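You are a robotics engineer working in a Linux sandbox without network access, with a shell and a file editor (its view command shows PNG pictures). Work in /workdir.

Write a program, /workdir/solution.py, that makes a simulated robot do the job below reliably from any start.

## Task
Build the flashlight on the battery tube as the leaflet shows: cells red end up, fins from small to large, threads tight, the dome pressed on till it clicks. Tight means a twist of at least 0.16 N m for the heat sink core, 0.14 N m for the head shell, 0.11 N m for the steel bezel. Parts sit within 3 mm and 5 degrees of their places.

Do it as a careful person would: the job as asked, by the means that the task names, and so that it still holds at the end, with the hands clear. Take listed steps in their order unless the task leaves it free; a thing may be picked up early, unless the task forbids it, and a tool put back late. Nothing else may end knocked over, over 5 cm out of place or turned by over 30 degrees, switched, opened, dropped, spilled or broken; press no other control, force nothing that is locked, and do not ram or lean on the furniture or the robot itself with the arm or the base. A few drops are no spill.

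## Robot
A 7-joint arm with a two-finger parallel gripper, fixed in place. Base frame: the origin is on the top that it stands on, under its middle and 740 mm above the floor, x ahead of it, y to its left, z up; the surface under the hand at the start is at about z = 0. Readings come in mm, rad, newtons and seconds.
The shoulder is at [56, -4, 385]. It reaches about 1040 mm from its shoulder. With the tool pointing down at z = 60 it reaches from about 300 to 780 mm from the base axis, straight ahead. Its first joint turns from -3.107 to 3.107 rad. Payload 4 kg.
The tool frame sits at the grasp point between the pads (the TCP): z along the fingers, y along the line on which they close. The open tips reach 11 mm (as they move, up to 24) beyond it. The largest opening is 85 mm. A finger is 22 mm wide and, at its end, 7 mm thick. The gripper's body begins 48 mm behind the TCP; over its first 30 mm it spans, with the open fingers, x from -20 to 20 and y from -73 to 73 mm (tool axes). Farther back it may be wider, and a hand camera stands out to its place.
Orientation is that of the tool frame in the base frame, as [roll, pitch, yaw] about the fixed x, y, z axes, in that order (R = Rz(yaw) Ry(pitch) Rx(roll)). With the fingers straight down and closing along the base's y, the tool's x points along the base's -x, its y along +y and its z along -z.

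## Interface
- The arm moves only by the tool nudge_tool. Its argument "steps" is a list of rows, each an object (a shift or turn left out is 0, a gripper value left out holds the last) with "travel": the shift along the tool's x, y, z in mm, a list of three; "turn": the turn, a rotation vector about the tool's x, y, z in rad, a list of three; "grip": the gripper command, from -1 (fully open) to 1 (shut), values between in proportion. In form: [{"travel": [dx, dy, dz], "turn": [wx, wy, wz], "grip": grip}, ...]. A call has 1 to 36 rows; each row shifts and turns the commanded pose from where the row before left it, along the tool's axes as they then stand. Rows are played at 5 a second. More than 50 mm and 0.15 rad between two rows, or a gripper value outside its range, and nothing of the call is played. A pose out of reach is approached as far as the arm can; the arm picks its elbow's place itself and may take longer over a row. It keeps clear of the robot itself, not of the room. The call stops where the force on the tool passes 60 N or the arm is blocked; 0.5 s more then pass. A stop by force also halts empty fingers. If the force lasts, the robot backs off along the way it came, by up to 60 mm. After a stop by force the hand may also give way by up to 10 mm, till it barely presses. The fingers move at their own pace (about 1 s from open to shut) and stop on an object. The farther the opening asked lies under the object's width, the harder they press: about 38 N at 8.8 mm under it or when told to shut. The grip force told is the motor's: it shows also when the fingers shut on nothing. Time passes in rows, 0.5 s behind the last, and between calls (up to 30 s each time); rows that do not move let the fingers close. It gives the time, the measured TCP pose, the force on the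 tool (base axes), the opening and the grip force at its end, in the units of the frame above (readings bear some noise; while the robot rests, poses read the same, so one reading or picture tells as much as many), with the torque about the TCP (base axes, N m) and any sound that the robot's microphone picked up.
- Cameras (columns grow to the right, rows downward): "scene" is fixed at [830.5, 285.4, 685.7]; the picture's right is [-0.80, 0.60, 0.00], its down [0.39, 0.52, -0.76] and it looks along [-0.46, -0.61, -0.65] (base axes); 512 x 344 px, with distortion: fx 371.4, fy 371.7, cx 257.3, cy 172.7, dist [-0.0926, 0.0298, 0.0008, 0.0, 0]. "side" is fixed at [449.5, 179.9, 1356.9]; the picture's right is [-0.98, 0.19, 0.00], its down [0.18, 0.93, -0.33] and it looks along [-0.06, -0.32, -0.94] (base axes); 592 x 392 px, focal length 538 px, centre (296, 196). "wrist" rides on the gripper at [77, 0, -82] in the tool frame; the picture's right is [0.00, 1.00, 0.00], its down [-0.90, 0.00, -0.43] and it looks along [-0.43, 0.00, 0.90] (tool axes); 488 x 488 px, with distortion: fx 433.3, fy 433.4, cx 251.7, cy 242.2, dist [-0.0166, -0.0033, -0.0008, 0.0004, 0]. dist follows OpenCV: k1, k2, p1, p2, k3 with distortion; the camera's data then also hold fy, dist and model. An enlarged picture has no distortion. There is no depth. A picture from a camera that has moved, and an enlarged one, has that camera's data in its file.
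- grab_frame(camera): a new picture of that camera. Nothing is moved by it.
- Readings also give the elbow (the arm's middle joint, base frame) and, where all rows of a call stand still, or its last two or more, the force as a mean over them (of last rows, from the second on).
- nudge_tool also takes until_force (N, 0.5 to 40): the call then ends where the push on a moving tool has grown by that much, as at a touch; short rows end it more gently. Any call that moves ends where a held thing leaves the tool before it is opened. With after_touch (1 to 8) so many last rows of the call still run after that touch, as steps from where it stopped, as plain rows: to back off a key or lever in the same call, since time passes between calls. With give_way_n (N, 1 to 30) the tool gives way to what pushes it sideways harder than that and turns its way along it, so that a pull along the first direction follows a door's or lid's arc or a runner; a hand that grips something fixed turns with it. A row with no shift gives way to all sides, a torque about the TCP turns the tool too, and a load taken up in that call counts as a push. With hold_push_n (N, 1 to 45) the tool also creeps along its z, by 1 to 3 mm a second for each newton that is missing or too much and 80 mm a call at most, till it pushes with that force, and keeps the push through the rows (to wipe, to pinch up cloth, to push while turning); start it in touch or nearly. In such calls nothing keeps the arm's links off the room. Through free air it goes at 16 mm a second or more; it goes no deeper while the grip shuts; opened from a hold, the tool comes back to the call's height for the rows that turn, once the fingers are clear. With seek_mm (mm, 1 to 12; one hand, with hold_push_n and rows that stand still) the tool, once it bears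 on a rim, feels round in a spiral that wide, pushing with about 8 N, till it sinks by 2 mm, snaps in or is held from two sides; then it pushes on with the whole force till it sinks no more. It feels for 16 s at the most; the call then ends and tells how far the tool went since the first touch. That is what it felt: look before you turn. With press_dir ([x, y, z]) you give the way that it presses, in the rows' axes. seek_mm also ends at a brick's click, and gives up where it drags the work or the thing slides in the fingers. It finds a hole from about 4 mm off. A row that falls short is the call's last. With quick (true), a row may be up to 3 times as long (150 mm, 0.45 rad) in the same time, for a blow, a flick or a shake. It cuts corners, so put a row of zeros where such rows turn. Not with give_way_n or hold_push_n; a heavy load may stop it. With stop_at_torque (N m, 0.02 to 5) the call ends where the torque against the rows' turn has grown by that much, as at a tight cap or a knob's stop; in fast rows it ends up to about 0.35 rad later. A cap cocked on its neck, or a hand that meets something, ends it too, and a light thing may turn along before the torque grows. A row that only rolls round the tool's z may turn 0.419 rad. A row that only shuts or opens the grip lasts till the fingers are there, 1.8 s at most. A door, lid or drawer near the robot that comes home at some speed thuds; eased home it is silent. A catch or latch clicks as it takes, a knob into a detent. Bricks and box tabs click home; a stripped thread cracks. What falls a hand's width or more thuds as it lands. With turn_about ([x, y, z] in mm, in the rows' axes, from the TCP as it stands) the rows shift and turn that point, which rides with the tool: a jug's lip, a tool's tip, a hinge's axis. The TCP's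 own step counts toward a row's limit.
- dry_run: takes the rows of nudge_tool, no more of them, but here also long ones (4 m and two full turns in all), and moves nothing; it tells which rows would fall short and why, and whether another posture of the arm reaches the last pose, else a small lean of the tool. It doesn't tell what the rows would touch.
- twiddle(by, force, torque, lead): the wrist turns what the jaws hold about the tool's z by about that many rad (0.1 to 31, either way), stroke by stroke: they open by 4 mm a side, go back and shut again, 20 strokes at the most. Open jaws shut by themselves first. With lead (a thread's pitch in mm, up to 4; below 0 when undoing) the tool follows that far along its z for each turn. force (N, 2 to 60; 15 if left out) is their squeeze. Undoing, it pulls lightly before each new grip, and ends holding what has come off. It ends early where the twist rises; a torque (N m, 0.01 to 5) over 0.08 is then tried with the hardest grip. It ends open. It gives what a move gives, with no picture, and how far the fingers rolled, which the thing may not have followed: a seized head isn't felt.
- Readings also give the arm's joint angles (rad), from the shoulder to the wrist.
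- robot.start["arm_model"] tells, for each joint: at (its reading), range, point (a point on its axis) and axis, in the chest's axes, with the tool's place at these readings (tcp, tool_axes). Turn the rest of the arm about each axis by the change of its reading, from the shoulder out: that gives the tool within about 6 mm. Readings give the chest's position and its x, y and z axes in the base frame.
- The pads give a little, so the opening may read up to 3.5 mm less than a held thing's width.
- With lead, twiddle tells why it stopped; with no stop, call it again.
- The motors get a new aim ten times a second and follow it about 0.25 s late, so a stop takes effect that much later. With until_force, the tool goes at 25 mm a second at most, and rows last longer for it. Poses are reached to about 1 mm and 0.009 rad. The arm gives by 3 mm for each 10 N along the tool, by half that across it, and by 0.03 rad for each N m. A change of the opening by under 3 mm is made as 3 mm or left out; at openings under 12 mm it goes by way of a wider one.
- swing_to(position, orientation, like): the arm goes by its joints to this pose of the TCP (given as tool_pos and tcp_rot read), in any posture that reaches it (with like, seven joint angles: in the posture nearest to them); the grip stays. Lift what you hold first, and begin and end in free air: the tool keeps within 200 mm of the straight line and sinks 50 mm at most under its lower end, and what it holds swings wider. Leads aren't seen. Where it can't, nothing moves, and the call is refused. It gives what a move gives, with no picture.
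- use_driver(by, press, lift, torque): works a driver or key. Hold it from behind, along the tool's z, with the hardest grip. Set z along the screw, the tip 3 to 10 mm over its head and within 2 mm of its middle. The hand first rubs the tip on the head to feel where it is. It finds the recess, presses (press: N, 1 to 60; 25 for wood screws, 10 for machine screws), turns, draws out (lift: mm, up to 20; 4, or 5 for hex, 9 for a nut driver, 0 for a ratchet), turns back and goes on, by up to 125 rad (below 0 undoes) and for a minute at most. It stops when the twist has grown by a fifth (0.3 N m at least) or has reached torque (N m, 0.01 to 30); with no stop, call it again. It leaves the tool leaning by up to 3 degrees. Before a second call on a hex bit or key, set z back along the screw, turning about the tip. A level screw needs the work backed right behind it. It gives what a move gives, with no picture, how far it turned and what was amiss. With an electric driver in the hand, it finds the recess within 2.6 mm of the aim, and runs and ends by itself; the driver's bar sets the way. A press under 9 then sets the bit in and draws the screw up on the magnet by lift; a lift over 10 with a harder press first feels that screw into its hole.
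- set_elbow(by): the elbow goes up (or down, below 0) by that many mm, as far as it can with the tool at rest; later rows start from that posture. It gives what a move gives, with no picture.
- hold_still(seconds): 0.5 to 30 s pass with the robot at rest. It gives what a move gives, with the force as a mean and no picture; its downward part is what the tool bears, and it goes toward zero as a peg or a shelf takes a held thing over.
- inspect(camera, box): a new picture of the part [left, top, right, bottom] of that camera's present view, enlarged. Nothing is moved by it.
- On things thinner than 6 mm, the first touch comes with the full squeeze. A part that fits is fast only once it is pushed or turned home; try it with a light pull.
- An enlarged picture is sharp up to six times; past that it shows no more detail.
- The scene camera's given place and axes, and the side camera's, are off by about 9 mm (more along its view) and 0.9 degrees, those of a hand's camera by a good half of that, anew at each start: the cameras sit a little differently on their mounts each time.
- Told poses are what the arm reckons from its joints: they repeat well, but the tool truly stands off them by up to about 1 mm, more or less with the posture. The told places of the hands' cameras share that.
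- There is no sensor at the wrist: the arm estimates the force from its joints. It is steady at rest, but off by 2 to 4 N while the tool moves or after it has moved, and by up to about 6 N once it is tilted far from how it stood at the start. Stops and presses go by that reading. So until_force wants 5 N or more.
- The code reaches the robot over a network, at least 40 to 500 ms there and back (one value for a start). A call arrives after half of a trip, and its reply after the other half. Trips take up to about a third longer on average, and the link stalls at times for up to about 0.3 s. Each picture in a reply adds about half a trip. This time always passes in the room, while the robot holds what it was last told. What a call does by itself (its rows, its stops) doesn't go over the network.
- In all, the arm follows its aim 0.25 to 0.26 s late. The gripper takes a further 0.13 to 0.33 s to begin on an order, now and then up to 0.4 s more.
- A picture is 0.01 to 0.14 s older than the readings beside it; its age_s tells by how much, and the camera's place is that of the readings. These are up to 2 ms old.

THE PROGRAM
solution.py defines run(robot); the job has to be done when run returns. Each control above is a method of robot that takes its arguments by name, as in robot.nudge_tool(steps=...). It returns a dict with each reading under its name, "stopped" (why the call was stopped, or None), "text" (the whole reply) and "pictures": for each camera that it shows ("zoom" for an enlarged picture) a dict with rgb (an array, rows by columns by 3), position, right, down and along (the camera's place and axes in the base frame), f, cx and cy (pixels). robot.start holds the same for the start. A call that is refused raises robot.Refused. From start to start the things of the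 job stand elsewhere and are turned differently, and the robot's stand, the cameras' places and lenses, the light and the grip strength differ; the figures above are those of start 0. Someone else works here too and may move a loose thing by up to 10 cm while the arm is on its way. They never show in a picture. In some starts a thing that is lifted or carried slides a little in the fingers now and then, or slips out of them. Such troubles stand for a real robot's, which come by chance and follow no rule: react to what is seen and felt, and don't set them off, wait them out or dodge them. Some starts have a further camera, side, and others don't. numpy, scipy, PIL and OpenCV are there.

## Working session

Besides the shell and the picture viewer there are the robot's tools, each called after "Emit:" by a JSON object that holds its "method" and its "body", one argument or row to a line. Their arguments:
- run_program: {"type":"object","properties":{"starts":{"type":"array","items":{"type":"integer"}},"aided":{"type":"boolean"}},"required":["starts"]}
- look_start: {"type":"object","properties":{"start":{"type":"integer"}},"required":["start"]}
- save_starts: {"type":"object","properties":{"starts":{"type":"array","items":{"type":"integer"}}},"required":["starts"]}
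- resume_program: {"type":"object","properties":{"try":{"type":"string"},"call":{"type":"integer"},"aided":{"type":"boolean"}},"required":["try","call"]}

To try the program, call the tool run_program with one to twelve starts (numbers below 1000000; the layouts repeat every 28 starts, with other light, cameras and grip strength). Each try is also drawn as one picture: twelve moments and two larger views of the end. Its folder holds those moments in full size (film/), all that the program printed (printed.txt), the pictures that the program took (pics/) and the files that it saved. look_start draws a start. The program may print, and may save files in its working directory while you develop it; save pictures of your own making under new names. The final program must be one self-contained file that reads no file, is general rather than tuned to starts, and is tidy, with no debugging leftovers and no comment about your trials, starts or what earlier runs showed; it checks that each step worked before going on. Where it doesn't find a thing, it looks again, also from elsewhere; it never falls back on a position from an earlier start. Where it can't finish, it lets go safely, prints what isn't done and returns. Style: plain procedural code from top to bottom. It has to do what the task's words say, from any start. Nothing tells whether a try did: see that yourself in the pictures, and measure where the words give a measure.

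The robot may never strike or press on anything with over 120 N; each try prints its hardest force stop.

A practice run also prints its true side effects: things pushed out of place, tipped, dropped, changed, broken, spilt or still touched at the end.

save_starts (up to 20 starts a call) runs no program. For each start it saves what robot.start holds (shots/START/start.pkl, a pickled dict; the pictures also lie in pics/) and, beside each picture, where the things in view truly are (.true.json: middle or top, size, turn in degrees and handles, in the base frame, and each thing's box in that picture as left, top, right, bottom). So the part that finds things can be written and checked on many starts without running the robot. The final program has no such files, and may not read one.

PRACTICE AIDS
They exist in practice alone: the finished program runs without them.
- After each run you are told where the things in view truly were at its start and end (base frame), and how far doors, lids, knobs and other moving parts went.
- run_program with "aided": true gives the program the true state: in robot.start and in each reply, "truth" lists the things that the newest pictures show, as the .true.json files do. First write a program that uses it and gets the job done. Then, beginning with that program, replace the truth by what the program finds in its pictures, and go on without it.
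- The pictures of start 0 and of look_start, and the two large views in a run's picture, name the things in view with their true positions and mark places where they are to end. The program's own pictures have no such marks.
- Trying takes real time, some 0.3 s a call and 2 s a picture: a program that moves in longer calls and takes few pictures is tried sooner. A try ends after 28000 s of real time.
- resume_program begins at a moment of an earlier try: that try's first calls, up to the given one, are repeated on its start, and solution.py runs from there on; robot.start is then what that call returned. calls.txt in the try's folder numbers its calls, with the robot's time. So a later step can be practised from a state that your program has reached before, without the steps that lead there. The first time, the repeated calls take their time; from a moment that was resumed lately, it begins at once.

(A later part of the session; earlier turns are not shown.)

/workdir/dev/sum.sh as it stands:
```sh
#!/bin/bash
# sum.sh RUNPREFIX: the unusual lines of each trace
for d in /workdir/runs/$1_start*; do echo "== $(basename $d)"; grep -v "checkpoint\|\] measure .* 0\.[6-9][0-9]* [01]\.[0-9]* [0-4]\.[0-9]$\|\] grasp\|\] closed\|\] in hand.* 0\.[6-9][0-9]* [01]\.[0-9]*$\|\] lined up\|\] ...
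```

Emit:
{"method": "run_program", "body": {
  "starts": [1,2,4,5,8,10,17,20]
}}

```text
start 1: the program ran to its end; ended at 1816 s after 962 calls; force stops 0; side effects: none; picture: runs/033_start1/film.png
truly, at the start (base frame, mm): yellow cell middle [455.0, -366.0, 33.0], turned -74.0 degrees; yellow cell middle [364.0, -356.0, 33.0], turned 27.0 degrees; yellow cell middle [149.0, -395.0, 33.0], turned -124.0 degrees; driver board middle [207.0, -57.0, 7.0], turned 68.0 degrees; dimmer ring middle [518.0, -337.0, 11.0], turned -79.0 degrees; spacer ring middle [699.0, -151.0, 17.0], turned -180.0 degrees; small copper fin middle [615.0, -233.0, 18.0], turned -180.0 degrees; spacer ring middle [699.0, -233.0, 17.0], turned -180.0 degrees; medium copper fin middle [615.0, -315.0, 18.0], turned -180.0 degrees; spacer ring middle [699.0, -315.0, 17.0], turned -180.0 degrees; large copper fin middle [615.0, -151.0, 18.0], turned -180.0 degrees; led pill middle [520.0, -10.0, 7.0], turned -42.0 degrees; centring ring middle [269.0, -233.0, 17.0], turned -180.0 degrees; reflector middle [358.0, -35.0, 16.0], turned 38.0 degrees; glow gasket middle [185.0, -233.0, 15.0], turned -180.0 degrees; domed lens middle [185.0, -151.0, 19.0], turned -180.0 degrees
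truly, at the end (base frame, mm): yellow cell middle [406.0, -162.0, 49.0], turned -47.0 degrees; yellow cell middle [388.0, -173.0, 49.0], turned 67.0 degrees; yellow cell middle [407.0, -183.0, 49.0], turned -106.0 degrees; driver board middle [400.0, -173.0, 88.0], turned 49.0 degrees; dimmer ring middle [400.0, -173.0, 95.0], turned -76.0 degrees; spacer ring middle [400.0, -173.0, 115.0], turned 163.0 degrees; small copper fin middle [400.0, -173.0, 109.0], turned 170.0 degrees; spacer ring middle [401.0, -173.0, 103.0], turned 168.0 degrees; medium copper fin middle [401.0, -173.0, 122.0], turned 177.0 degrees; spacer ring middle [400.0, -172.0, 128.0], turned 169.0 degrees; large copper fin middle [400.0, -173.0, 135.0], turned 166.0 degrees; led pill middle [401.0, -173.0, 150.0], turned -69.0 degrees; centring ring middle [401.0, -173.0, 157.0], turned -154.0 degrees; reflector middle [400.0, -173.0, 170.0], turned 14.0 degrees; glow gasket middle [401.0, -173.0, 189.0], turned -146.0 degrees; domed lens middle [400.0, -173.0, 195.0], turned -147.0 degrees
[962 1815s] FAILED un build(job) ~~~~~^^^^^ File "solution.py", line 1501, in build fit_part(job, name, seat) ~~~~~~~~^^^^^^^^^^^^^^^^^ File "solution.py", line 1450, in fit_part fetch(job, name, missing_near) ~~~~~^^^^^^^^^^^^^^^^^^^^^^^^^ File "solution.py", line 1348, in fetch raise RuntimeError(f"the {name} could not be picked up") RuntimeError: the bezel could not be picked up

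start 2: the program ran to its end; ended at 1265 s after 608 calls; force stops 0; side effects: none; picture: runs/033_start2/film.png
truly, at the start (base frame, mm): yellow cell middle [458.0, -356.0, 33.0], turned -146.0 degrees; yellow cell middle [454.0, -445.0, 33.0], turned -61.0 degrees; yellow cell middle [323.0, -467.0, 33.0], turned 72.0 degrees; driver board middle [688.0, -71.0, 7.0], turned -179.0 degrees; dimmer ring middle [696.0, -523.0, 5.0], turned -129.0 degrees; spacer ring middle [699.0, -251.0, 17.0], turned -180.0 degrees; small copper fin middle [615.0, -333.0, 18.0], turned -180.0 degrees; spacer ring middle [699.0, -333.0, 17.0], turned -180.0 degrees; medium copper fin middle [615.0, -415.0, 18.0], turned -180.0 degrees; spacer ring middle [699.0, -415.0, 17.0], turned -180.0 degrees; large copper fin middle [615.0, -251.0, 18.0], turned -180.0 degrees; led pill middle [354.0, -168.0, 7.0], turned -54.0 degrees; reflector middle [166.0, -352.0, 22.0], turned -173.0 degrees; glow gasket middle [164.0, -278.0, 15.0], turned 167.0 degrees; domed lens middle [183.0, -199.0, 19.0], turned 167.0 degrees; heat sink core middle [524.0, -446.0, 25.0], turned 95.0 degrees
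truly, at the end (base frame, mm): yellow cell middle [406.0, -284.0, 49.0], turned -135.0 degrees; yellow cell middle [389.0, -273.0, 49.0], turned -43.0 degrees; yellow cell middle [406.0, -262.0, 49.0], turned 81.0 degrees; driver board middle [401.0, -273.0, 88.0], turned 120.0 degrees; dimmer ring middle [401.0, -273.0, 95.0], turned -112.0 degrees; spacer ring middle [400.0, -273.0, 115.0], turned 155.0 degrees; small copper fin middle [400.0, -273.0, 109.0], turned 179.0 degrees; spacer ring middle [400.0, -273.0, 102.0], turned 154.0 degrees; medium copper fin middle [400.0, -273.0, 122.0], turned -171.0 degrees; spacer ring middle [400.0, -273.0, 128.0], turned -179.0 degrees; large copper fin middle [400.0, -272.0, 135.0], turned 157.0 degrees; led pill middle [400.0, -273.0, 150.0], turned -74.0 degrees; reflector middle [400.0, -272.0, 170.0], turned -139.0 degrees; glow gasket middle [400.0, -273.0, 187.0], turned -147.0 degrees; domed lens middle [399.0, -272.0, 193.0], turned -161.0 degrees; heat sink core middle [400.0, -273.0, 112.0], turned -164.0 degrees
[608 1265s] DONE

start 4: the program ran to its end; ended at 151 s after 88 calls; force stops 0; side effects: none; picture: runs/033_start4/film.png
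truly, at the start (base frame, mm): yellow cell middle [448.0, -347.0, 38.0], turned 179.0 degrees; yellow cell middle [364.0, -401.0, 19.0], turned -153.0 degrees; yellow cell middle [147.0, -466.0, 33.0], turned 124.0 degrees; driver board middle [527.0, -183.0, 13.0], turned -76.0 degrees; dimmer ring middle [589.0, -103.0, 5.0], turned -85.0 degrees; spacer ring middle [699.0, -201.0, 17.0], turned -180.0 degrees; small copper fin middle [615.0, -283.0, 18.0], turned -180.0 degrees; spacer ring middle [699.0, -283.0, 17.0], turned -180.0 degrees; medium copper fin middle [615.0, -365.0, 18.0], turned -180.0 degrees; spacer ring middle [699.0, -365.0, 17.0], turned -180.0 degrees; large copper fin middle [615.0, -201.0, 18.0], turned -180.0 degrees; led pill middle [127.0, -342.0, 13.0], turned -159.0 degrees; centring ring middle [269.0, -283.0, 17.0], turned -180.0 degrees; reflector middle [289.0, -203.0, 22.0], turned 169.0 degrees; glow gasket middle [185.0, -283.0, 15.0], turned -180.0 degrees; domed lens middle [185.0, -201.0, 19.0], turned -180.0 degrees
truly, at the end (base frame, mm): yellow cell middle [448.0, -347.0, 38.0], turned 179.0 degrees; yellow cell middle [364.0, -401.0, 19.0], turned -153.0 degrees; yellow cell middle [147.0, -466.0, 33.0], turned 124.0 degrees; driver board middle [527.0, -183.0, 13.0], turned -76.0 degrees; dimmer ring middle [589.0, -103.0, 5.0], turned -85.0 degrees; spacer ring middle [699.0, -201.0, 17.0], turned -180.0 degrees; small copper fin middle [615.0, -283.0, 18.0], turned -180.0 degrees; spacer ring middle [699.0, -283.0, 17.0], turned -180.0 degrees; medium copper fin middle [615.0, -365.0, 18.0], turned -180.0 degrees; spacer ring middle [699.0, -365.0, 17.0], turned -180.0 degrees; large copper fin middle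 [615.0, -201.0, 18.0], turned -180.0 degrees; led pill middle [127.0, -342.0, 13.0], turned -159.0 degrees; centring ring middle [269.0, -283.0, 17.0], turned -180.0 degrees; reflector middle [289.0, -203.0, 22.0], turned 169.0 degrees; glow gasket middle [185.0, -283.0, 15.0], turned -180.0 degrees; domed lens middle [185.0, -201.0, 19.0], turned -180.0 degrees
[88 150s] FAILED Traceback (most recent call last): File "solution.py", line 1559, in run prepare(job) ~~~~~~~^^^^^ File "solution.py", line 1491, in prepare job.pockets = find_pockets(job) ~~~~~~~~~~~~^^^^^ File "solution.py", line 860, in find_pockets raise RuntimeError("the cell pockets were not seen") RuntimeError: the cell pockets were not seen

start 5: the program ran to its end; ended at 1613 s after 789 calls; force stops 0; side effects: none; picture: runs/033_start5/film.png
truly, at the start (base frame, mm): yellow cell middle [448.0, -314.0, 38.0], turned -169.0 degrees; yellow cell middle [411.0, -404.0, 33.0], turned -180.0 degrees; yellow cell middle [357.0, -410.0, 33.0], turned 61.0 degrees; driver board middle [514.0, -243.0, 11.0], turned -176.0 degrees; dimmer ring middle [582.0, -84.0, 5.0], turned -41.0 degrees; spacer ring middle [731.0, -202.0, 17.0], turned -177.0 degrees; small copper fin middle [651.0, -288.0, 18.0], turned -177.0 degrees; spacer ring middle [735.0, -284.0, 17.0], turned -177.0 degrees; medium copper fin middle [655.0, -370.0, 18.0], turned -177.0 degrees; spacer ring middle [739.0, -366.0, 17.0], turned -177.0 degrees; large copper fin middle [647.0, -206.0, 18.0], turned -177.0 degrees; led pill middle [413.0, -125.0, 7.0], turned -144.0 degrees; reflector middle [246.0, -364.0, 22.0], turned -62.0 degrees; glow gasket middle [185.0, -283.0, 15.0], turned -180.0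 degrees; domed lens middle [185.0, -201.0, 19.0], turned -180.0 degrees; heat sink core middle [570.0, -332.0, 29.0], turned 171.0 degrees
truly, at the end (base frame, mm): yellow cell middle [407.0, -213.0, 49.0], turned -164.0 degrees; yellow cell middle [388.0, -222.0, 49.0], turned 80.0 degrees; driver board middle [400.0, -223.0, 88.0], turned 176.0 degrees; dimmer ring middle [400.0, -223.0, 95.0], turned -72.0 degrees; spacer ring middle [400.0, -223.0, 115.0], turned 167.0 degrees; small copper fin middle [400.0, -223.0, 109.0], turned 176.0 degrees; spacer ring middle [400.0, -223.0, 102.0], turned 165.0 degrees; medium copper fin middle [401.0, -223.0, 122.0], turned -178.0 degrees; spacer ring middle [400.0, -223.0, 128.0], turned 111.0 degrees; large copper fin middle [400.0, -223.0, 135.0], turned 170.0 degrees; led pill middle [401.0, -223.0, 150.0], turned -174.0 degrees; reflector middle [400.0, -223.0, 170.0], turned -42.0 degrees; glow gasket middle [400.0, -223.0, 187.0], turned -107.0 degrees; domed lens middle [401.0, -223.0, 193.0], turned -154.0 degrees; heat sink core middle [400.0, -223.0, 112.0], turned 74.0 degrees; head shell middle [400.0, -223.0, 159.0], turned -139.0 degrees
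[789 1613s] DONE

start 8: the program ran to its end; ended at 1540 s after 652 calls; force stops 1, the hardest at 71 N; side effects: none; picture: runs/033_start8/film.png
truly, at the start (base frame, mm): yellow cell middle [460.0, -253.0, 33.0], turned -79.0 degrees; yellow cell middle [384.0, -244.0, 14.0], turned 49.0 degrees; yellow cell middle [415.0, -346.0, 33.0], turned 164.0 degrees; driver board middle [668.0, 43.0, 7.0], turned 169.0 degrees; dimmer ring middle [490.0, -199.0, 11.0], turned 83.0 degrees; spacer ring middle [699.0, -151.0, 17.0], turned -180.0 degrees; small copper fin middle [615.0, -233.0, 18.0], turned -180.0 degrees; spacer ring middle [699.0, -233.0, 17.0], turned -180.0 degrees; medium copper fin middle [615.0, -315.0, 18.0], turned -180.0 degrees; spacer ring middle [699.0, -315.0, 17.0], turned -180.0 degrees; large copper fin middle [615.0, -151.0, 18.0], turned -180.0 degrees; led pill middle [101.0, -450.0, 7.0], turned -146.0 degrees; centring ring middle [269.0, -233.0, 17.0], turned -180.0 degrees; reflector middle [282.0, -334.0, 22.0], turned -144.0 degrees; glow gasket middle [185.0, -233.0, 15.0], turned -180.0 degrees; domed lens middle [185.0, -151.0, 19.0], turned -180.0 degrees
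truly, at the end (base frame, mm): yellow cell middle [388.0, -173.0, 49.0], turned -78.0 degrees; yellow cell middle [406.0, -184.0, 49.0], turned 27.0 degrees; yellow cell middle [407.0, -163.0, 49.0], turned 167.0 degrees; driver board middle [400.0, -173.0, 88.0], turned 137.0 degrees; dimmer ring middle [400.0, -173.0, 95.0], turned 74.0 degrees; spacer ring middle [400.0, -173.0, 102.0], turned 161.0 degrees; small copper fin middle [400.0, -173.0, 109.0], turned 169.0 degrees; spacer ring middle [400.0, -172.0, 128.0], turned 165.0 degrees; medium copper fin middle [401.0, -173.0, 122.0], turned 176.0 degrees; spacer ring middle [401.0, -173.0, 115.0], turned 168.0 degrees; large copper fin middle [401.0, -173.0, 135.0], turned 164.0 degrees; led pill middle [401.0, -173.0, 150.0], turned -79.0 degrees; centring ring middle [400.0, -173.0, 157.0], turned -155.0 degrees; reflector middle [400.0, -173.0, 170.0], turned -124.0 degrees; glow gasket middle [401.0, -173.0, 187.0], turned -102.0 degrees; domed lens middle [400.0, -174.0, 193.0], turned -161.0 degrees
[652 1540s] DONE

start 10: the program ran to its end; ended at 1397 s after 747 calls; force stops 0; side effects: none; picture: runs/033_start10/film.png
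truly, at the start (base frame, mm): yellow cell middle [549.0, 350.0, 38.0], turned -6.0 degrees; yellow cell middle [597.0, 345.0, 38.0], turned 34.0 degrees; yellow cell middle [645.0, 401.0, 33.0], turned -20.0 degrees; driver board middle [475.0, 276.0, 13.0], turned 71.0 degrees; dimmer ring middle [488.0, 91.0, 5.0], turned -80.0 degrees; spacer ring middle [297.0, 212.0, 17.0], turned 5.0 degrees; small copper fin middle [373.0, 301.0, 18.0], turned 5.0 degrees; spacer ring middle [289.0, 294.0, 17.0], turned 5.0 degrees; medium copper fin middle [365.0, 383.0, 18.0], turned 5.0 degrees; spacer ring middle [281.0, 375.0, 17.0], turned 5.0 degrees; large copper fin middle [380.0, 220.0, 18.0], turned 5.0 degrees; led pill middle [735.0, 67.0, 7.0], turned -142.0 degrees; centring ring middle [731.0, 283.0, 17.0], turned 0.0 degrees; reflector middle [841.0, 388.0, 22.0], turned 88.0 degrees; glow gasket middle [815.0, 283.0, 15.0], turned 0.0 degrees; domed lens middle [815.0, 201.0, 19.0], turned 0.0 degrees
truly, at the end (base frame, mm): yellow cell middle [612.0, 223.0, 49.0], turned -17.0 degrees; yellow cell middle [594.0, 232.0, 49.0], turned 23.0 degrees; yellow cell middle [595.0, 213.0, 49.0], turned -43.0 degrees; driver board middle [600.0, 223.0, 88.0], turned 55.0 degrees; dimmer ring middle [601.0, 223.0, 95.0], turned -77.0 degrees; spacer ring middle [600.0, 223.0, 128.0], turned -16.0 degrees; small copper fin middle [600.0, 223.0, 109.0], turned -20.0 degrees; spacer ring middle [601.0, 223.0, 115.0], turned -30.0 degrees; medium copper fin middle [601.0, 223.0, 122.0], turned -27.0 degrees; spacer ring middle [600.0, 223.0, 102.0], turned -33.0 degrees; large copper fin middle [600.0, 224.0, 135.0], turned -10.0 degrees; led pill middle [600.0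, 224.0, 150.0], turned -119.0 degrees; centring ring middle [600.0, 223.0, 157.0], turned -7.0 degrees; reflector middle [600.0, 223.0, 170.0], turned 50.0 degrees; glow gasket middle [601.0, 223.0, 187.0], turned -11.0 degrees; domed lens middle [600.0, 223.0, 193.0], turned 1.0 degrees
[747 1397s] DONE

start 17: the program ran to its end; ended at 652 s after 326 calls; force stops 0; side effects: th spacer1 is still touched; picture: runs/033_start17/film.png
truly, at the start (base frame, mm): yellow cell middle [608.0, -99.0, 33.0], turned 164.0 degrees; yellow cell middle [725.0, -89.0, 33.0], turned -7.0 degrees; yellow cell middle [529.0, -290.0, 33.0], turned -72.0 degrees; driver board middle [325.0, 91.0, 7.0], turned -122.0 degrees; dimmer ring middle [494.0, -173.0, 9.0], turned 166.0 degrees; spacer ring middle [355.0, 0.0, 17.0], turned -45.0 degrees; small copper fin middle [472.0, -1.0, 18.0], turned -45.0 degrees; spacer ring middle [413.0, 58.0, 17.0], turned -45.0 degrees; medium copper fin middle [530.0, 57.0, 18.0], turned -45.0 degrees; spacer ring middle [471.0, 116.0, 17.0], turned -45.0 degrees; large copper fin middle [414.0, -59.0, 18.0], turned -45.0 degrees; led pill middle [868.0, -502.0, 7.0], turned -10.0 degrees; centring ring middle [740.0, -254.0, 17.0], turned -44.0 degrees; reflector middle [442.0, -302.0, 16.0], turned -76.0 degrees; glow gasket middle [800.0, -313.0, 15.0], turned -44.0 degrees; domed lens middle [742.0, -371.0, 19.0], turned -44.0 degrees
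truly, at the end (base frame, mm): yellow cell middle [570.0, -199.0, 49.0], turned 154.0 degrees; yellow cell middle [590.0, -205.0, 49.0], turned -16.0 degrees; yellow cell middle [585.0, -184.0, 49.0], turned -59.0 degrees; driver board middle [581.0, -196.0, 88.0], turned -177.0 degrees; dimmer ring middle [582.0, -196.0, 95.0], turned -175.0 degrees; spacer ring middle [582.0, -196.0, 103.0], turned -60.0 degrees; small copper fin middle [582.0, -196.0, 109.0], turned -60.0 degrees; spacer ring middle [454.0, 33.0, 13.0], turned -28.0 degrees; medium copper fin middle [530.0, 57.0, 18.0], turned -45.0 degrees; spacer ring middle [485.0, -98.0, 9.0], turned -63.0 degrees; large copper fin middle [414.0, -59.0, 18.0], turned -45.0 degrees; led pill middle [868.0, -502.0, 7.0], turned -10.0 degrees; reflector middle [442.0, -302.0, 16.0], turned -76.0 degrees; glow gasket middle [800.0, -313.0, 15.0], turned -44.0 degrees; domed lens middle [742.0, -371.0, 19.0], turned -44.0 degrees; heat sink core middle [582.0, -196.0, 112.0], turned -59.0 degrees
[326 652s] FAILED , line 1450, in fit_part fetch(job, name, missing_near) ~~~~~^^^^^^^^^^^^^^^^^^^^^^^^^ File "solution.py", line 1344, in fetch if not pick_up(job, item): ~~~~~~~^^^^^^^^^^^ File "solution.py", line 1194, in pick_up job.loose.remove(item) ~~~~~~~~~~~~~~~~^^^^^^ ValueError: The truth value of an with more than one element is ambiguous. Use a.any() or a.all()

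start 20: the program ran to its end; ended at 1934 s after 1007 calls; force stops 0; side effects: none; picture: runs/033_start20/film.png
truly, at the start (base frame, mm): yellow cell middle [356.0, -363.0, 33.0], turned 98.0 degrees; yellow cell middle [281.0, -346.0, 33.0], turned 8.0 degrees; yellow cell middle [231.0, -331.0, 9.0], turned 8.0 degrees; driver board middle [357.0, -63.0, 7.0], turned 28.0 degrees; dimmer ring middle [290.0, -166.0, 5.0], turned 14.0 degrees; spacer ring middle [599.0, -251.0, 17.0], turned 180.0 degrees; small copper fin middle [515.0, -333.0, 18.0], turned -180.0 degrees; spacer ring middle [599.0, -333.0, 17.0], turned 180.0 degrees; medium copper fin middle [515.0, -415.0, 18.0], turned -180.0 degrees; spacer ring middle [599.0, -415.0, 17.0], turned 180.0 degrees; large copper fin middle [515.0, -251.0, 18.0], turned -180.0 degrees; led pill middle [0.0, -452.0, 13.0], turned -151.0 degrees; centring ring middle [169.0, -333.0, 17.0], turned -180.0 degrees; reflector middle [77.0, -156.0, 16.0], turned 23.0 degrees; glow gasket middle [85.0, -333.0, 15.0], turned -180.0 degrees; domed lens middle [85.0, -251.0, 19.0], turned -180.0 degrees
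truly, at the end (base frame, mm): yellow cell middle [305.0, -263.0, 49.0], turned 100.0 degrees; yellow cell middle [306.0, -283.0, 49.0], turned 10.0 degrees; yellow cell middle [288.0, -274.0, 49.0], turned -143.0 degrees; driver board middle [300.0, -273.0, 88.0], turned -5.0 degrees; dimmer ring middle [300.0, -273.0, 95.0], turned 0.0 degrees; spacer ring middle [300.0, -273.0, 115.0], turned 158.0 degrees; small copper fin middle [300.0, -273.0, 109.0], turned 171.0 degrees; spacer ring middle [300.0, -273.0, 103.0], turned 166.0 degrees; medium copper fin middle [300.0, -273.0, 122.0], turned 173.0 degrees; spacer ring middle [300.0, -273.0, 128.0], turned 172.0 degrees; large copper fin middle [300.0, -273.0, 135.0], turned 162.0 degrees; led pill middle [300.0, -273.0, 150.0], turned -91.0 degrees; centring ring middle [300.0, -273.0, 157.0], turned -147.0 degrees; reflector middle [300.0, -273.0, 170.0], turned 56.0 degrees; glow gasket middle [112.0, -372.0, 32.0], turned 103.0 degrees; domed lens middle [85.0, -251.0, 19.0], turned 180.0 degrees
[1007 1933s] FAILED n build(job) ~~~~~^^^^^ File "solution.py", line 1501, in build fit_part(job, name, seat) ~~~~~~~~^^^^^^^^^^^^^^^^^ File "solution.py", line 1450, in fit_part fetch(job, name, missing_near) ~~~~~^^^^^^^^^^^^^^^^^^^^^^^^^ File "solution.py", line 1348, in fetch raise RuntimeError(f"the {name} could not be picked up") RuntimeError: the gasket could not be picked up
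```

```bash
cd /workdir && dev/sum.sh 033 170 | awk '/^==/{p=($2 ~ /start(2|5|8|10|17)$/)} p' | head -170
```

```text
== 033_start10
[89 131s] stock [('cell', 0.23), ('cell', 0.22)] 20
[165 242s] measure core 0.68 0.8 5.4
[180 268s] stood core (([372.58, 72.67, 0.47]), ([-0., -0., 1.])) [372.27 72.22 0. ]
[195 291s] missed None [-0.3 -0.2 0.57]
[199 295s] measure core 0.03 0.0 1.9
[199 295s] measure core 0.06 0.0 6.9
[199 295s] search core [374.6 70.2 35.5]
[443 850s] stood reflector (([462.19, 102.26, -0.2 ]), ([0., 0., 1.])) [462.22 102.37 0. ]
[477 909s] ! nudge_tool stopped in row 3: the held thing left the tool; the commanded pose is now the measured one [] [1.0, 0.8, -0.9]
[477 909s] whisked 47.86966287783067 [744.17 212.57 6. ] [-70.71 -70.71 14. ] 50.8 stopped in row 3: the held thing left the tool; the commanded pose is now the measured 
[490 926s] whisked 5.473243948860434 [744.8 212.98 6. ] [-70.71 -70.71 30. ] 50.8 None
[497 933s] measure gasket 0.02 0.0 4.5
[497 933s] measure gasket 0.03 0.0 6.3
[497 933s] search gasket [744.8 212.98 9.9 ]
[512 953s] whisked 31.291332786544217 [745. 242.1 6. ] [-73.61 -42.5 14. ] 51.3 None
[520 962s] measure gasket 0.01 0.0 0.3
[520 962s] measure gasket 0.01 0.0 3.1
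[520 962s] search gasket [745. 242.1 9.9]
[536 985s] ! nudge_tool stopped in row 3: the held thing left the tool; the commanded pose is now the measured one [] [1.0, 0.2, -0.6]
[536 985s] whisked 6.272434261784131 [727.61 195.72 6. ] [-84.85 -84.85 46. ] 50.8 stopped in row 3: the held thing left the tool; the commanded pose is now the measured 
[547 1000s] whisked 6.936035196145443 [739.09 211.43 6. ] [-70.71 -70.71 14. ] 51.3 None
[555 1010s] measure gasket 0.03 0.0 4.2
[555 1010s] measure gasket 0.03 0.0 6.7
[555 1010s] search gasket [739.09 211.43 9.9 ]
[571 1031s] whisked 5.445041304737206 [739.59 210.68 6. ] [-70.71 -70.71 30. ] 51.3 None
[578 1039s] measure gasket 0.76 1.0 18.1
[578 1039s] measure gasket 0.77 1.0 17.2
[578 1039s] search gasket [739.59 210.68 9.9 ]
[667 1164s] stood bezel (([492.43, 102.69, 0.44]), ([ 0., -0., 1.])) [492.22 102.42 0. ]
[714 1345s] stood dome (([462.64, 102.28, 0.14]), ([-0., -0., 1.])) [462.22 102.37 0. ]
[747 1397s] DONE
== 033_start17
[79 130s] stock [] 20
[235 510s] sought [-0.81 -1. 40.51] 40.513383142374835
[241 516s] in hand spacer [ 0.28 -0.01 0.33] [ 0.06 -0. -1. ] 0.36 0.56
[247 526s] stood spacer (([485.2 , -98.33, 10.02]), ([-0., 0., 1.])) [484.4 -98.44 6. ]
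[266 561s] ! nudge_tool stopped in row 2: it sank and bears again, or is held from two sides; the commanded pose is now the measured one [] [-0.2, 0.4, 1.7] time: 561.2 t
[266 561s] sought [-0.14 -0.34 -0.02] -0.02053964340308312
[306 621s] ! nudge_tool stopped in row 4: the held thing left the tool; the commanded pose is now the measured one ['heard: thud'] [0.6, 2.1, -1.3]
[306 621s] fell short [497.2 -8.1 164.9] [ 582.74 -195.42 222.1 ] [-0.01 0.63 0.02 1.86 -0.02 0.65 0.04] [-0.36 0.75 0. 1.35 -0. 1.04 0.1 ]
[307 623s] search spacer [497.2 -8.1 164.9]
[326 652s] FAILED , line 1450, in fit_part fetch(job, name, missing_near) ~~~~~^^^^^^^^^^^^^^^^^^^^^^^^^ File "solution.py", line 1344, in fetch if not pick_up(job, item)
== 033_start2
[92 151s] stock [] 20
[135 218s] seat cell [-0.32 -0.24 -0.03] [0. 0.01 1. ] 0.59 0.3
[162 263s] ! nudge_tool stopped in row 10: the held thing left the tool; the commanded pose is now the measured one [] [-0.5, -0.2, -0.5]
[162 263s] fell short [ 412.4 -272.4 166.6] [ 400.08 -273.39 167.1 ] [-0.63 0.64 0.04 1.84 -0.04 0.67 -0.06] [-0.68 0.62 0. 1.87 -0. 0.65 -0.11]
[163 265s] search board [ 412.4 -272.4 166.6]
[202 318s] measure core 0.62 0.59 6.8
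[218 342s] in hand core [1.71 0.09 0.1 ] [-0.55 0. -0.84] 0.29 0.27
[220 347s] stood core (([478.59, -92.23, 0.24]), ([-0., -0., 1.])) [478.17 -92.41 0. ]
[263 516s] ! nudge_tool stopped in row 6: the held thing left the tool; the commanded pose is now the measured one [] [1.8, -0.6, -0.3]
[263 516s] fell short [477.3 -92.9 110.8] [476.85 -92.41 111.1 ] [-0.27 0.69 0.05 2.3 0.57 -0.27 -0.28] [-0.3 0.69 0. 2.3 0.47 -0.25 -0.18]
[264 519s] search dimmer [477.3 -92.9 110.8]
[391 734s] ! nudge_tool stopped in row 7: the held thing left the tool; the commanded pose is now the measured one [] [0.2, 1.1, 0.4]
[392 736s] search large fin [ 614.4 -252. 85.6]
[468 850s] in hand shell [-0.15 0.12 -0.19] [ 0.01 0. -1. ] 0.57 0.79
[468 850s] in hand shell [-0.18 0.1 -0.14] [ 0.01 0. -1. ] 0.57 0.79
[468 850s] in hand shell [-0.18 0.1 -0.19] [ 0.01 0. -1. ] 0.57 0.79
[508 1007s] whisked 2.812914963844115 [ 198.63 -339.59 6. ] [ 35. -60.62 14. ] 51.3 None
[608 1265s] DONE
== 033_start5
[127 210s] stock [('shell', 0.23)] 20
[212 352s] measure core 0.63 0.79 5.6
[223 373s] in hand core [-0.62 0.19 -0.08] [-0.71 0. -0.71] 0.51 0.43
[223 373s] in hand core [-0.66 0.22 -0.07] [-0.71 -0. -0.71] 0.5 0.43
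[223 373s] in hand core [-1.24 0.19 0.68] [-0.73 0. -0.68] 0.49 0.41
[225 378s] stood core (([ 477.1 , -101.46, 1.02]), ([-0. , 0.01, 1. ])) [ 477.13 -101.3 0. ]
[289 606s] sought [ 4.05 -2.95 0.4 ] 0.40283076415957453
[364 732s] ! nudge_tool stopped in row 1: the held thing left the tool; the commanded pose is now the measured one [] [0.5, -1.5, 0.4]
[365 733s] missed None [-0.61 -0.28 0.36]
[374 748s] missed None [0.59 0.04 0.46]
[383 764s] ! nudge_tool stopped in row 1: the held thing left the tool; the commanded pose is now the measured one [] [1.3, -1.5, 1.6]
[384 765s] missed None [ 0.17 -0.41 1.68]
[387 769s] measure spacer 0.66 0.66 5.7
[392 778s] missed None [0.25 0.32 0.34]
[403 796s] missed None [ 0.61 -0.02 0.66]
[413 812s] missed None [0.5 0.08 0.36]
[420 822s] measure spacer 0.55 0.71 3.7
[425 831s] missed None [ 0.1 -0.32 0.36]
[434 844s] missed None [-0.42 -0.19 -0.36]
[541 1017s] in hand shell [-0.04 0.04 0.1 ] [ 0. 0. -1.] 0.58 0.74
[541 1017s] in hand shell [-0.04 0.03 0.1 ] [ 0. 0. -1.] 0.58 0.74
[541 1017s] in hand shell [-0.04 0.01 0.13] [ 0. 0. -1.] 0.58 0.74
[581 1177s] whisked 2.750243379507216 [ 234.19 -331.59 6. ] [ 49.5 -49.5 14. ] 50.7 None
[587 1184s] measure gasket 0.01 0.0 3.7
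[587 1184s] measure gasket 0.02 0.0 8.4
[587 1184s] search gasket [ 234.19 -331.59 9.9 ]
[601 1207s] whisked 2.7497500954887935 [ 233.83 -331.97 6. ] [ 49.5 -49.5 14. ] 50.7 None
[607 1214s] measure gasket 0.02 0.0 5.4
[607 1214s] measure gasket 0.02 0.0 7.3
[607 1214s] search gasket [ 233.83 -331.97 9.9 ]
[628 1246s] whisked 2.832046360842437 [ 247.91 -337. 6. ] [ 49.5 -49.5 14. ] 51.5 None
[634 1254s] measure gasket 0.01 0.09 2.6
[634 1254s] measure gasket 0.37 0.59 24.2
[634 1254s] search gasket [ 247.91 -337. 9.9 ]
[644 1270s] measure gasket 0.41 0.04 2.0
[644 1270s] measure gasket 0.42 0.04 3.5
[644 1270s] search gasket [ 185.62 -285.12 14.9 ]
[655 1287s] measure gasket 0.51 0.02 6.6
[655 1287s] measure gasket 0.53 0.04 9.7
[655 1287s] search gasket [ 184.8 -285.09 9.9 ]
[789 1613s] DONE
== 033_start8
[84 166s] stock [('shell', 0.22), ('cell', 0.13)] 20
[124 246s] seat cell [-0.88 0.38 -0.26] [-0. -0.01 1. ] 0.56 0.36
[141 283s] ! nudge_tool stopped in row 7: the arm was blocked; the commanded pose is now the measured one [] [-1.8, -3.0, -3.7]
[144 290s] ! nudge_tool stopped in row 7: the arm was blocked (hand on something outside); the commanded pose is now the measured one [] [-2.3, -2.7, -2.8]
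[147 295s] ! nudge_tool stopped in row 6: the arm was blocked (hand on something outside); the commanded pose is now the measured one [] [-1.4, -2.1, -3.2]
[150 302s] ! nudge_tool stopped in row 6: the arm was blocked (hand on something outside); the commanded pose is now the measured one [] [-1.9, -3.8, -2.6]
[153 307s] ! nudge_tool stopped in row 6: the held thing left the tool; the commanded pose is now the measured one ['heard: thud'] [-1.1, -3.5, -3.0]
[154 310s] search cell [ 524.4 -276.2 135.4]
[164 330s] measure cell 0.86 0.34 6.1
[209 416s] ! nudge_tool stopped in row 6: the force on the tool passed its limit at 71 N (the readings are from after the stop); the commanded pose is now the measured on
[215 427s] missed stopped in row 7: the force on the tool changed by as much as was asked; the commanded pose now lies on the row's line, as far along as the tool got [-6
[222 438s] missed stopped in row 3: the force on the tool changed by as much as was asked; the commanded pose now lies on the row's line, as far along as the tool got [-7
[229 450s] missed stopped in row 7: the force on the tool changed by as much as was asked; the commanded pose now lies on the row's line, as far along as the tool got [-2
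[236 460s] missed stopped in row 3: the force on the tool changed by as much as was asked; the commanded pose now lies on the row's line, as far along as the tool got [-8
[243 472s] missed stopped in row 8: the force on the tool changed by as much as was asked; the commanded pose now lies on the row's line, as far along as the tool got [-1
[248 479s] measure core 0.63 0.53 11.8
[248 479s] measure core 0.63 0.53 11.7
[248 479s] search core [ 698.82 -429.05 23.62]
[260 504s] measure core 0.59 0.49 2.2
[274 535s] in hand core [-0.05 0.21 -0.29] [ 1. -0. -0.02] 0.48 0.63
[274 535s] in hand core [-0.13 0.21 -0.15] [ 1. 0. -0.02] 0.48 0.62
[274 535s] in hand core [-0.09 0.18 -0.22] [ 1. 0. -0.02] 0.48 0.62
[276 541s] stood core (([ 538.69, -263.35, 23.09]), ([ 0.02, -0.04, 1. ])) [ 537.03 -263.14 6. ]
[285 556s] measure core 0.74 0.74 5.7
[422 922s] ! nudge_tool stopped in row 2: it sank and bears again, or is held from two sides; the commanded pose is now the measured one [] [-0.9, 0.7, 1.5] time: 922.5 t
[422 922s] sought [0.11 0.44 0.93] 0.9312905423774964
[483 1034s] in hand centring ring [-0.08 0.13 -0. ] [ 0.02 0. -1. ] 0.59 0.17
[483 1034s] in hand centring ring [ 0.1 0.14 -0.26] [ 0.03 0. -1. ] 0.59 0.17
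[483 1034s] in hand centring ring [ 20.73 -1.3 -13.55] [ 0.91 0.01 -0.41] 0.34 0.71
[507 1077s] in hand shell [-0.09 0.14 0.07] [-0. -0. -1.] 0.55 0.8
[507 1077s] in hand shell [-0.12 0.15 0.09] [-0. -0. -1.] 0.55 0.8
[507 1077s] in hand shell [-0.15 0.15 0.14] [-0. -0. -1.] 0.55 0.8
[515 1184s] seat shell [1.04 0.47 0.35] [0.01 0.01 1. ] 0.58 0.74
[550 1251s] whisked 3.3998003313248026 [ 123.28 -268.27 6. ] [-60.62 -35. 14. ] 51.2 None
[652 1540s] DONE
```

```bash
cd /workdir && grep -A48 "checkpoint 16" runs/033_start1/trace.txt | cut -c1-175; echo; grep -A26 "checkpoint 16" runs/033_start20/trace.txt | cut -c1-175; grep pockets runs/033*/trace.txt
```

```text
[750 1486s] ---- checkpoint 16 gasket cpu 52
[755 1493s] measure gasket 0.88 1.0 0.2
[755 1493s] grasp gasket (([ 185.13, -232.82, 11. ]), ([0., 0., 1.])) [ 0.4 2.88 -0.12 70.4 ] None
[759 1500s] closed 51.9 52.4 [0.61 0.09 0.59]
[760 1503s] whisked 2.9445492110156066 [ 234.63 -282.32 6. ] [ 49.5 -49.5 14. ] 51.5 None
[766 1511s] measure gasket 0.86 1.0 0.6
[766 1511s] grasp gasket (([ 234.81, -281.76, 6. ]), ([0., 0., 1.])) [ 0.02 2.88 0. 25.7 ] None
[770 1518s] closed 6.6 7.7 [-0.2 -0.01 -0.21]
[775 1527s] in hand gasket [-0.42 0.21 -0.17] [ 0.01 -0. -1. ] 0.78 0.89
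[778 1530s] lined up gasket [-0.15 -0.26 8.34] [0. 0. 1.]
[779 1533s] lowered gasket False [ 0.7 -0.15 1.93] 0.6313719848204755
[782 1536s] seat gasket [ 0.84 -0.26 1.73] [0. 0. 1.] 0.8 0.99
[782 1536s] ---- checkpoint 17 lens cpu 53
[786 1542s] measure lens 0.83 0.9 0.8
[786 1542s] grasp lens (([ 185.16, -150.74, 14. ]), ([0., 0., 1.])) [ 0.81 2.88 -0.24 65.2 ] None
[790 1550s] closed 37.1 47.2 [0.58 0.84 5.84]
[791 1552s] missed None [0.58 0.84 7.44]
[795 1558s] measure lens 0.57 0.95 0.8
[795 1558s] grasp lens (([ 185.07, -150.83, 14. ]), ([0., 0., 1.])) [ 3.31 3.4 -0.38 65.2 ] None
[799 1566s] closed 46.8 47.2 [-0.28 -0.34 0.1 ]
[804 1572s] in hand lens [ 0.74 -0.16 1.17] [-0.36 0.01 -0.93] 0.34 0.34
[804 1572s] in hand lens [-7.01 -0.03 10.07] [-0.44 -0. -0.9 ] 0.62 0.62
[806 1577s] stood lens (([ 239.15, -291.18, 1.09]), ([-0.01, -0. , 1. ])) [ 238.59 -291.67 6. ]
[814 1588s] measure lens 0.86 0.86 7.6
[814 1588s] grasp lens (([ 245.9 , -294.83, 6. ]), ([0., 0., 1.])) [ 0.01 2.88 0. 65.2 ] None
[816 1590s] measure lens 0.86 0.86 0.4
[816 1590s] grasp lens (([ 245.95, -295.11, 6. ]), ([0., 0., 1.])) [ 0.01 2.88 0. 65.2 ] None
[820 1597s] closed 46.8 47.2 [ 0.25 -0.09 1.06]
[825 1604s] in hand lens [ 0.1 0.02 -0.61] [-0. -0. -1.] 0.75 0.75
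[826 1607s] lined up lens [ 0.02 -0.25 10.11] [-0. -0. 1.]
[827 1610s] lowered lens True [-0.2 -0.44 3.21] 1.1052698604103455
[830 1613s] seat lens [ 0.71 -0.76 2.93] [-0.01 -0. 1. ] 0.83 0.83
[830 1613s] ---- checkpoint 18 bezel cpu 54
[836 1621s] measure bezel 0.79 0.64 0.7
[836 1621s] grasp bezel (([ 101.06, -150.06, 6. ]), ([0., 0., 1.])) [ 4.41 2.88 -0.56 77.2 ] None
[840 1630s] closed 59.3 59.2 [ 0.08 -0.3 0.41]
[845 1638s] in hand bezel [0.45 0.11 0.13] [-0.52 -0. -0.86] 0.18 0.54
[845 1638s] in hand bezel [ 5.08 -0.01 0.29] [-0.71 -0. -0.7 ] 0.2 0.73
[845 1638s] in hand bezel [-4.78 -0.88 16.9 ] [-0.38 0.03 -0.92] 0.25 0.87
[847 1641s] stood bezel (([ 238.16, -292. , 24.69]), ([-0., -0., 1.])) [ 238.59 -291.67 6. ]
[854 1651s] measure bezel 0.05 0.19 8.4
[854 1651s] measure bezel 0.12 0.33 5.2
[854 1651s] search bezel [ 238.16 -292. 21. ]
[865 1666s] measure bezel 0.42 0.54 0.7
[865 1666s] measure bezel 0.41 0.72 1.7
[865 1666s] search bezel [ 205.27 -259.72 27.92]
[878 1685s] measure bezel 0.12 0.97 6.7
[878 1685s] measure bezel 0.12 0.98 6.9
[878 1685s] search bezel [ 370.76 -290.42 32.56]

[569 1211s] ---- checkpoint 16 gasket cpu 41
[575 1220s] measure gasket 0.88 0.99 0.7
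[575 1220s] grasp gasket (([ 83.91, -332.68, 11. ]), ([0., 0., 1.])) [ 0.01 2.88 0. 70.4 ] None
[579 1228s] closed 52.5 52.4 [ 0.19 -0.32 0.18]
[580 1230s] whisked 2.7560153947051695 [ 133.41 -382.18 6. ] [ 49.5 -49.5 14. ] 51.4 None
[585 1237s] measure gasket 0.08 0.17 8.7
[585 1237s] measure gasket 0.06 0.29 10.1
[585 1237s] search gasket [ 133.41 -382.18 9.9 ]
[595 1253s] measure gasket 0.37 0.12 4.2
[595 1253s] measure gasket 0.42 0.14 7.4
[595 1253s] search gasket [ 84.58 -330.87 14.9 ]
[628 1304s] search gasket None
[652 1343s] search gasket None
[679 1387s] search gasket None
[704 1429s] search gasket None
[729 1470s] search gasket None
[755 1512s] search gasket None
[779 1552s] search gasket None
[805 1595s] search gasket None
[830 1637s] search gasket None
[857 1680s] search gasket None
[882 1721s] search gasket None
[907 1764s] search gasket None
[932 1805s] search gasket None
[957 1847s] search gasket None
[982 1889s] search gasket None
[1007 1933s] FAILED n build(job) ~~~~~^^^^^ File "solution.py", line 1501, in build fit_part(job, name, seat) ~~~~~~~~^^^^^^^^^^^^^^^^^ File "solution.py", line 1450, in fit_p
runs/033_start1/trace.txt:[83 137s] pockets 0.05830191107642629 0.9122843755721534 0.0009481190184179351
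runs/033_start1/trace.txt:[85 139s] pockets 0.018610942565992064 0.926492330572476 0.0009481190184179351
runs/033_start1/trace.txt:[87 140s] pockets 0.10727583380979065 0.990355091708845 0.0009481190184179351
runs/033_start10/trace.txt:[85 129s] pockets 0.021962410956524462 0.1517457736207272 3.1433043344883167
runs/033_start10/trace.txt:[87 130s] pockets 0.02981323054408753 0.1662829088413442 3.1433043344883167
runs/033_start10/trace.txt:[89 131s] pockets 0.29281333655758957 0.0023678889647748536 3.1433043344883167
runs/033_start17/trace.txt:[75 127s] pockets 0.0039864789673927075 -0.8678267230934873 2.3555075939729737
runs/033_start17/trace.txt:[77 128s] pockets 0.006990709253420707 -1.0013693271857844 2.3555075939729737
runs/033_start17/trace.txt:[79 130s] pockets 0.2925358528622151 -0.7835099879301978 2.3555075939729737
runs/033_start2/trace.txt:[87 146s] pockets 0.0050363379249236066 -0.9341551147991244 -0.0006645347731274261
runs/033_start2/trace.txt:[89 148s] pockets 0.0033300669837269914 -0.98609522482242 -0.0006645347731274261
runs/033_start2/trace.txt:[92 151s] pockets 0.2914649414952763 1.040094797750459 -0.0006645347731274261
runs/033_start20/trace.txt:[83 161s] pockets 0.0020220032885354803 -0.7321708992989645 -0.00037451602825950496
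runs/033_start20/trace.txt:[86 166s] pockets 0.0025785346422764837 0.6569815041203209 -0.00037451602825950496
runs/033_start20/trace.txt:[88 167s] pockets 0.2924611548932094 -1.0449547132819743 -0.00037451602825950496
runs/033_start4/trace.txt:[84 147s] pockets 0.0029588910932840553 -0.9302747929696903 -0.0003746964817319459
runs/033_start4/trace.txt:[86 148s] pockets 0.0028714282750853886 -0.8812372776327817 -0.0003746964817319459
runs/033_start4/trace.txt:[88 150s] pockets 0.0036947091056618083 -0.7940612046025595 -0.0003746964817319459
runs/033_start4/trace.txt:[88 150s] FAILED Traceback (most recent call last): File "solution.py", line 1559, in run prepare(job) ~~~~~~~^^^^^ File "solution.py", line 1491, in prepare job.pockets = find_pockets(job) ~~~~~~~~~~~~^^^^^ File "solution.py", line 860, in find_pockets raise RuntimeError("the cell pockets were not seen") RuntimeError: the cell pockets were not seen
runs/033_start5/trace.txt:[123 207s] pockets 0.07454559927183965 0.9424144404283671 0.001656987004717658
runs/033_start5/trace.txt:[125 209s] pockets 0.05645482999949843 0.9600215774636084 0.001656987004717658
runs/033_start5/trace.txt:[127 210s] pockets 0.29580259371700374 1.0470095817579546 0.001656987004717658
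runs/033_start8/trace.txt:[84 166s] pockets 0.13675150093551255 0.9388133193722776 -0.004323418017755207
```

```bash
cd /workdir && cat exp/gasket.py | head -50; dev/py dev/fits.py -s250 033_start10 gasket + 033_start5 gasket
```

```text
def run(robot):
    job = new_job(Spy(robot))
    try:
        shift(job, 90 * UP); find_work_place(job); calibrate(job)
        job.built.append(SimpleNamespace(name="tube", shape=SHAPES["tube"], pose=(job.tube, UP)))
        views = survey(job); map_bench(job, views); take_stock(job, views, ['gasket', 'lens']); update_skyline(job); checkpoint(job)
        item = [i for i in job.loose if i.name == 'gasket'][0]
        def over(height):
            GRIPS['gasket'] = (52.4, height, 1)
            pos, rot = grasp_pose(item, 2.88, 0)
            travel(job, pos + HOVER * UP, rot, 70)
            ok = measure(job, item); trace('measure', ok, item.pose)
            if not ok:
                near = item.pose[0]; job.loose.remove(item); search(job, 'gasket', near); new = [i for i in job.loose if i.name == 'gasket'][0]
                item.pose = new.pose; item.views = []; job.loose.remove(new); job.loose.append(item); return over(height)
            item.views = []
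            return grasp_pose(item, 2.88, 0)
        def down(pos, rot):
            follow(job, between(job.aim, (pos + 20 * UP, rot)))
            lower(job, [3] * 6); miss = pos - job.pos
            lower(job, [np.linalg.norm(miss) / 3] * 3, unit(miss), 8)
        def lifts(k, pos):
            for step in range(1, 4):
                r = follow(job, [(job.aim[0] + (4 if step < 2 else 15) * UP, job.aim[1])] * 3)
                trace(step, job.pos - pos, job.opening, r['grip_force'], r['force'], r['stopped'])
                wsnap(job, f'{k}_{step:02d}', item.pose[0] + job.pos - pos, 90)
                if r['stopped']: break
            else:
                r = job.robot.hold_still(seconds=5); trace(r['gripper_width'], r['grip_force'])
                lower(job, [5] * 5 + [1] * 9)
                wsnap(job, f'{k}_04', item.pose[0], 90)
        pos, rot = over(-4); down(pos, rot)
        r = set_jaws(job, 51); trace('closed', job.pos - pos, job.opening, r['grip_force'], r['force'])
        away = unit((item.pose[0] - [i for i in job.loose if i.name == 'lens'][0].pose[0]) * [1, 1, 0])
        p = job.aim[0]
        r = follow(job, [(p + 4 * UP, rot)] * 3 + [(p + 14 * UP + 12 * away, rot), (p + 12 * UP + 55 * away, rot), (p + 1 * UP + 58 * away, rot)])
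        trace('moved', job.pos - pos, job.opening, r['grip_force'], r['force'], r['stopped'])
        item.pose = (item.pose[0] + 58 * away - 5 * UP, UP); wsnap(job, '0_00', item.pose[0], 130)
        set_jaws(job, 70); shift(job, 60 * UP)
        for k, squeeze in ((1, 3), (2, 9), (3, 52)):
            pos, rot = over(1.2); down(pos, rot)
            r = set_jaws(job, 52.4 - squeeze); trace('closed', squeeze, job.pos - pos, job.opening, r['grip_force'], r['force'])
            wsnap(job, f'{k}_00', item.pose[0], 90); lifts(k, pos)
            set_jaws(job, 70); shift(job, 60 * UP)
        pos, rot = over(1); set_jaws(job, 16)
        pos = item.pose[0] + rot[:, 1] * 22.5 + (1.2 + 24.2) * UP; down(pos, rot)
        r = set_jaws(job, 0); trace('wall', job.pos - pos, job.opening, r['grip_force'], r['force'])
        wsnap(job, '4_00', item.pose[0], 90); lifts(4, pos)
        set_jaws(job, 16); shift(job, 60 * UP)
    except Exception:
```

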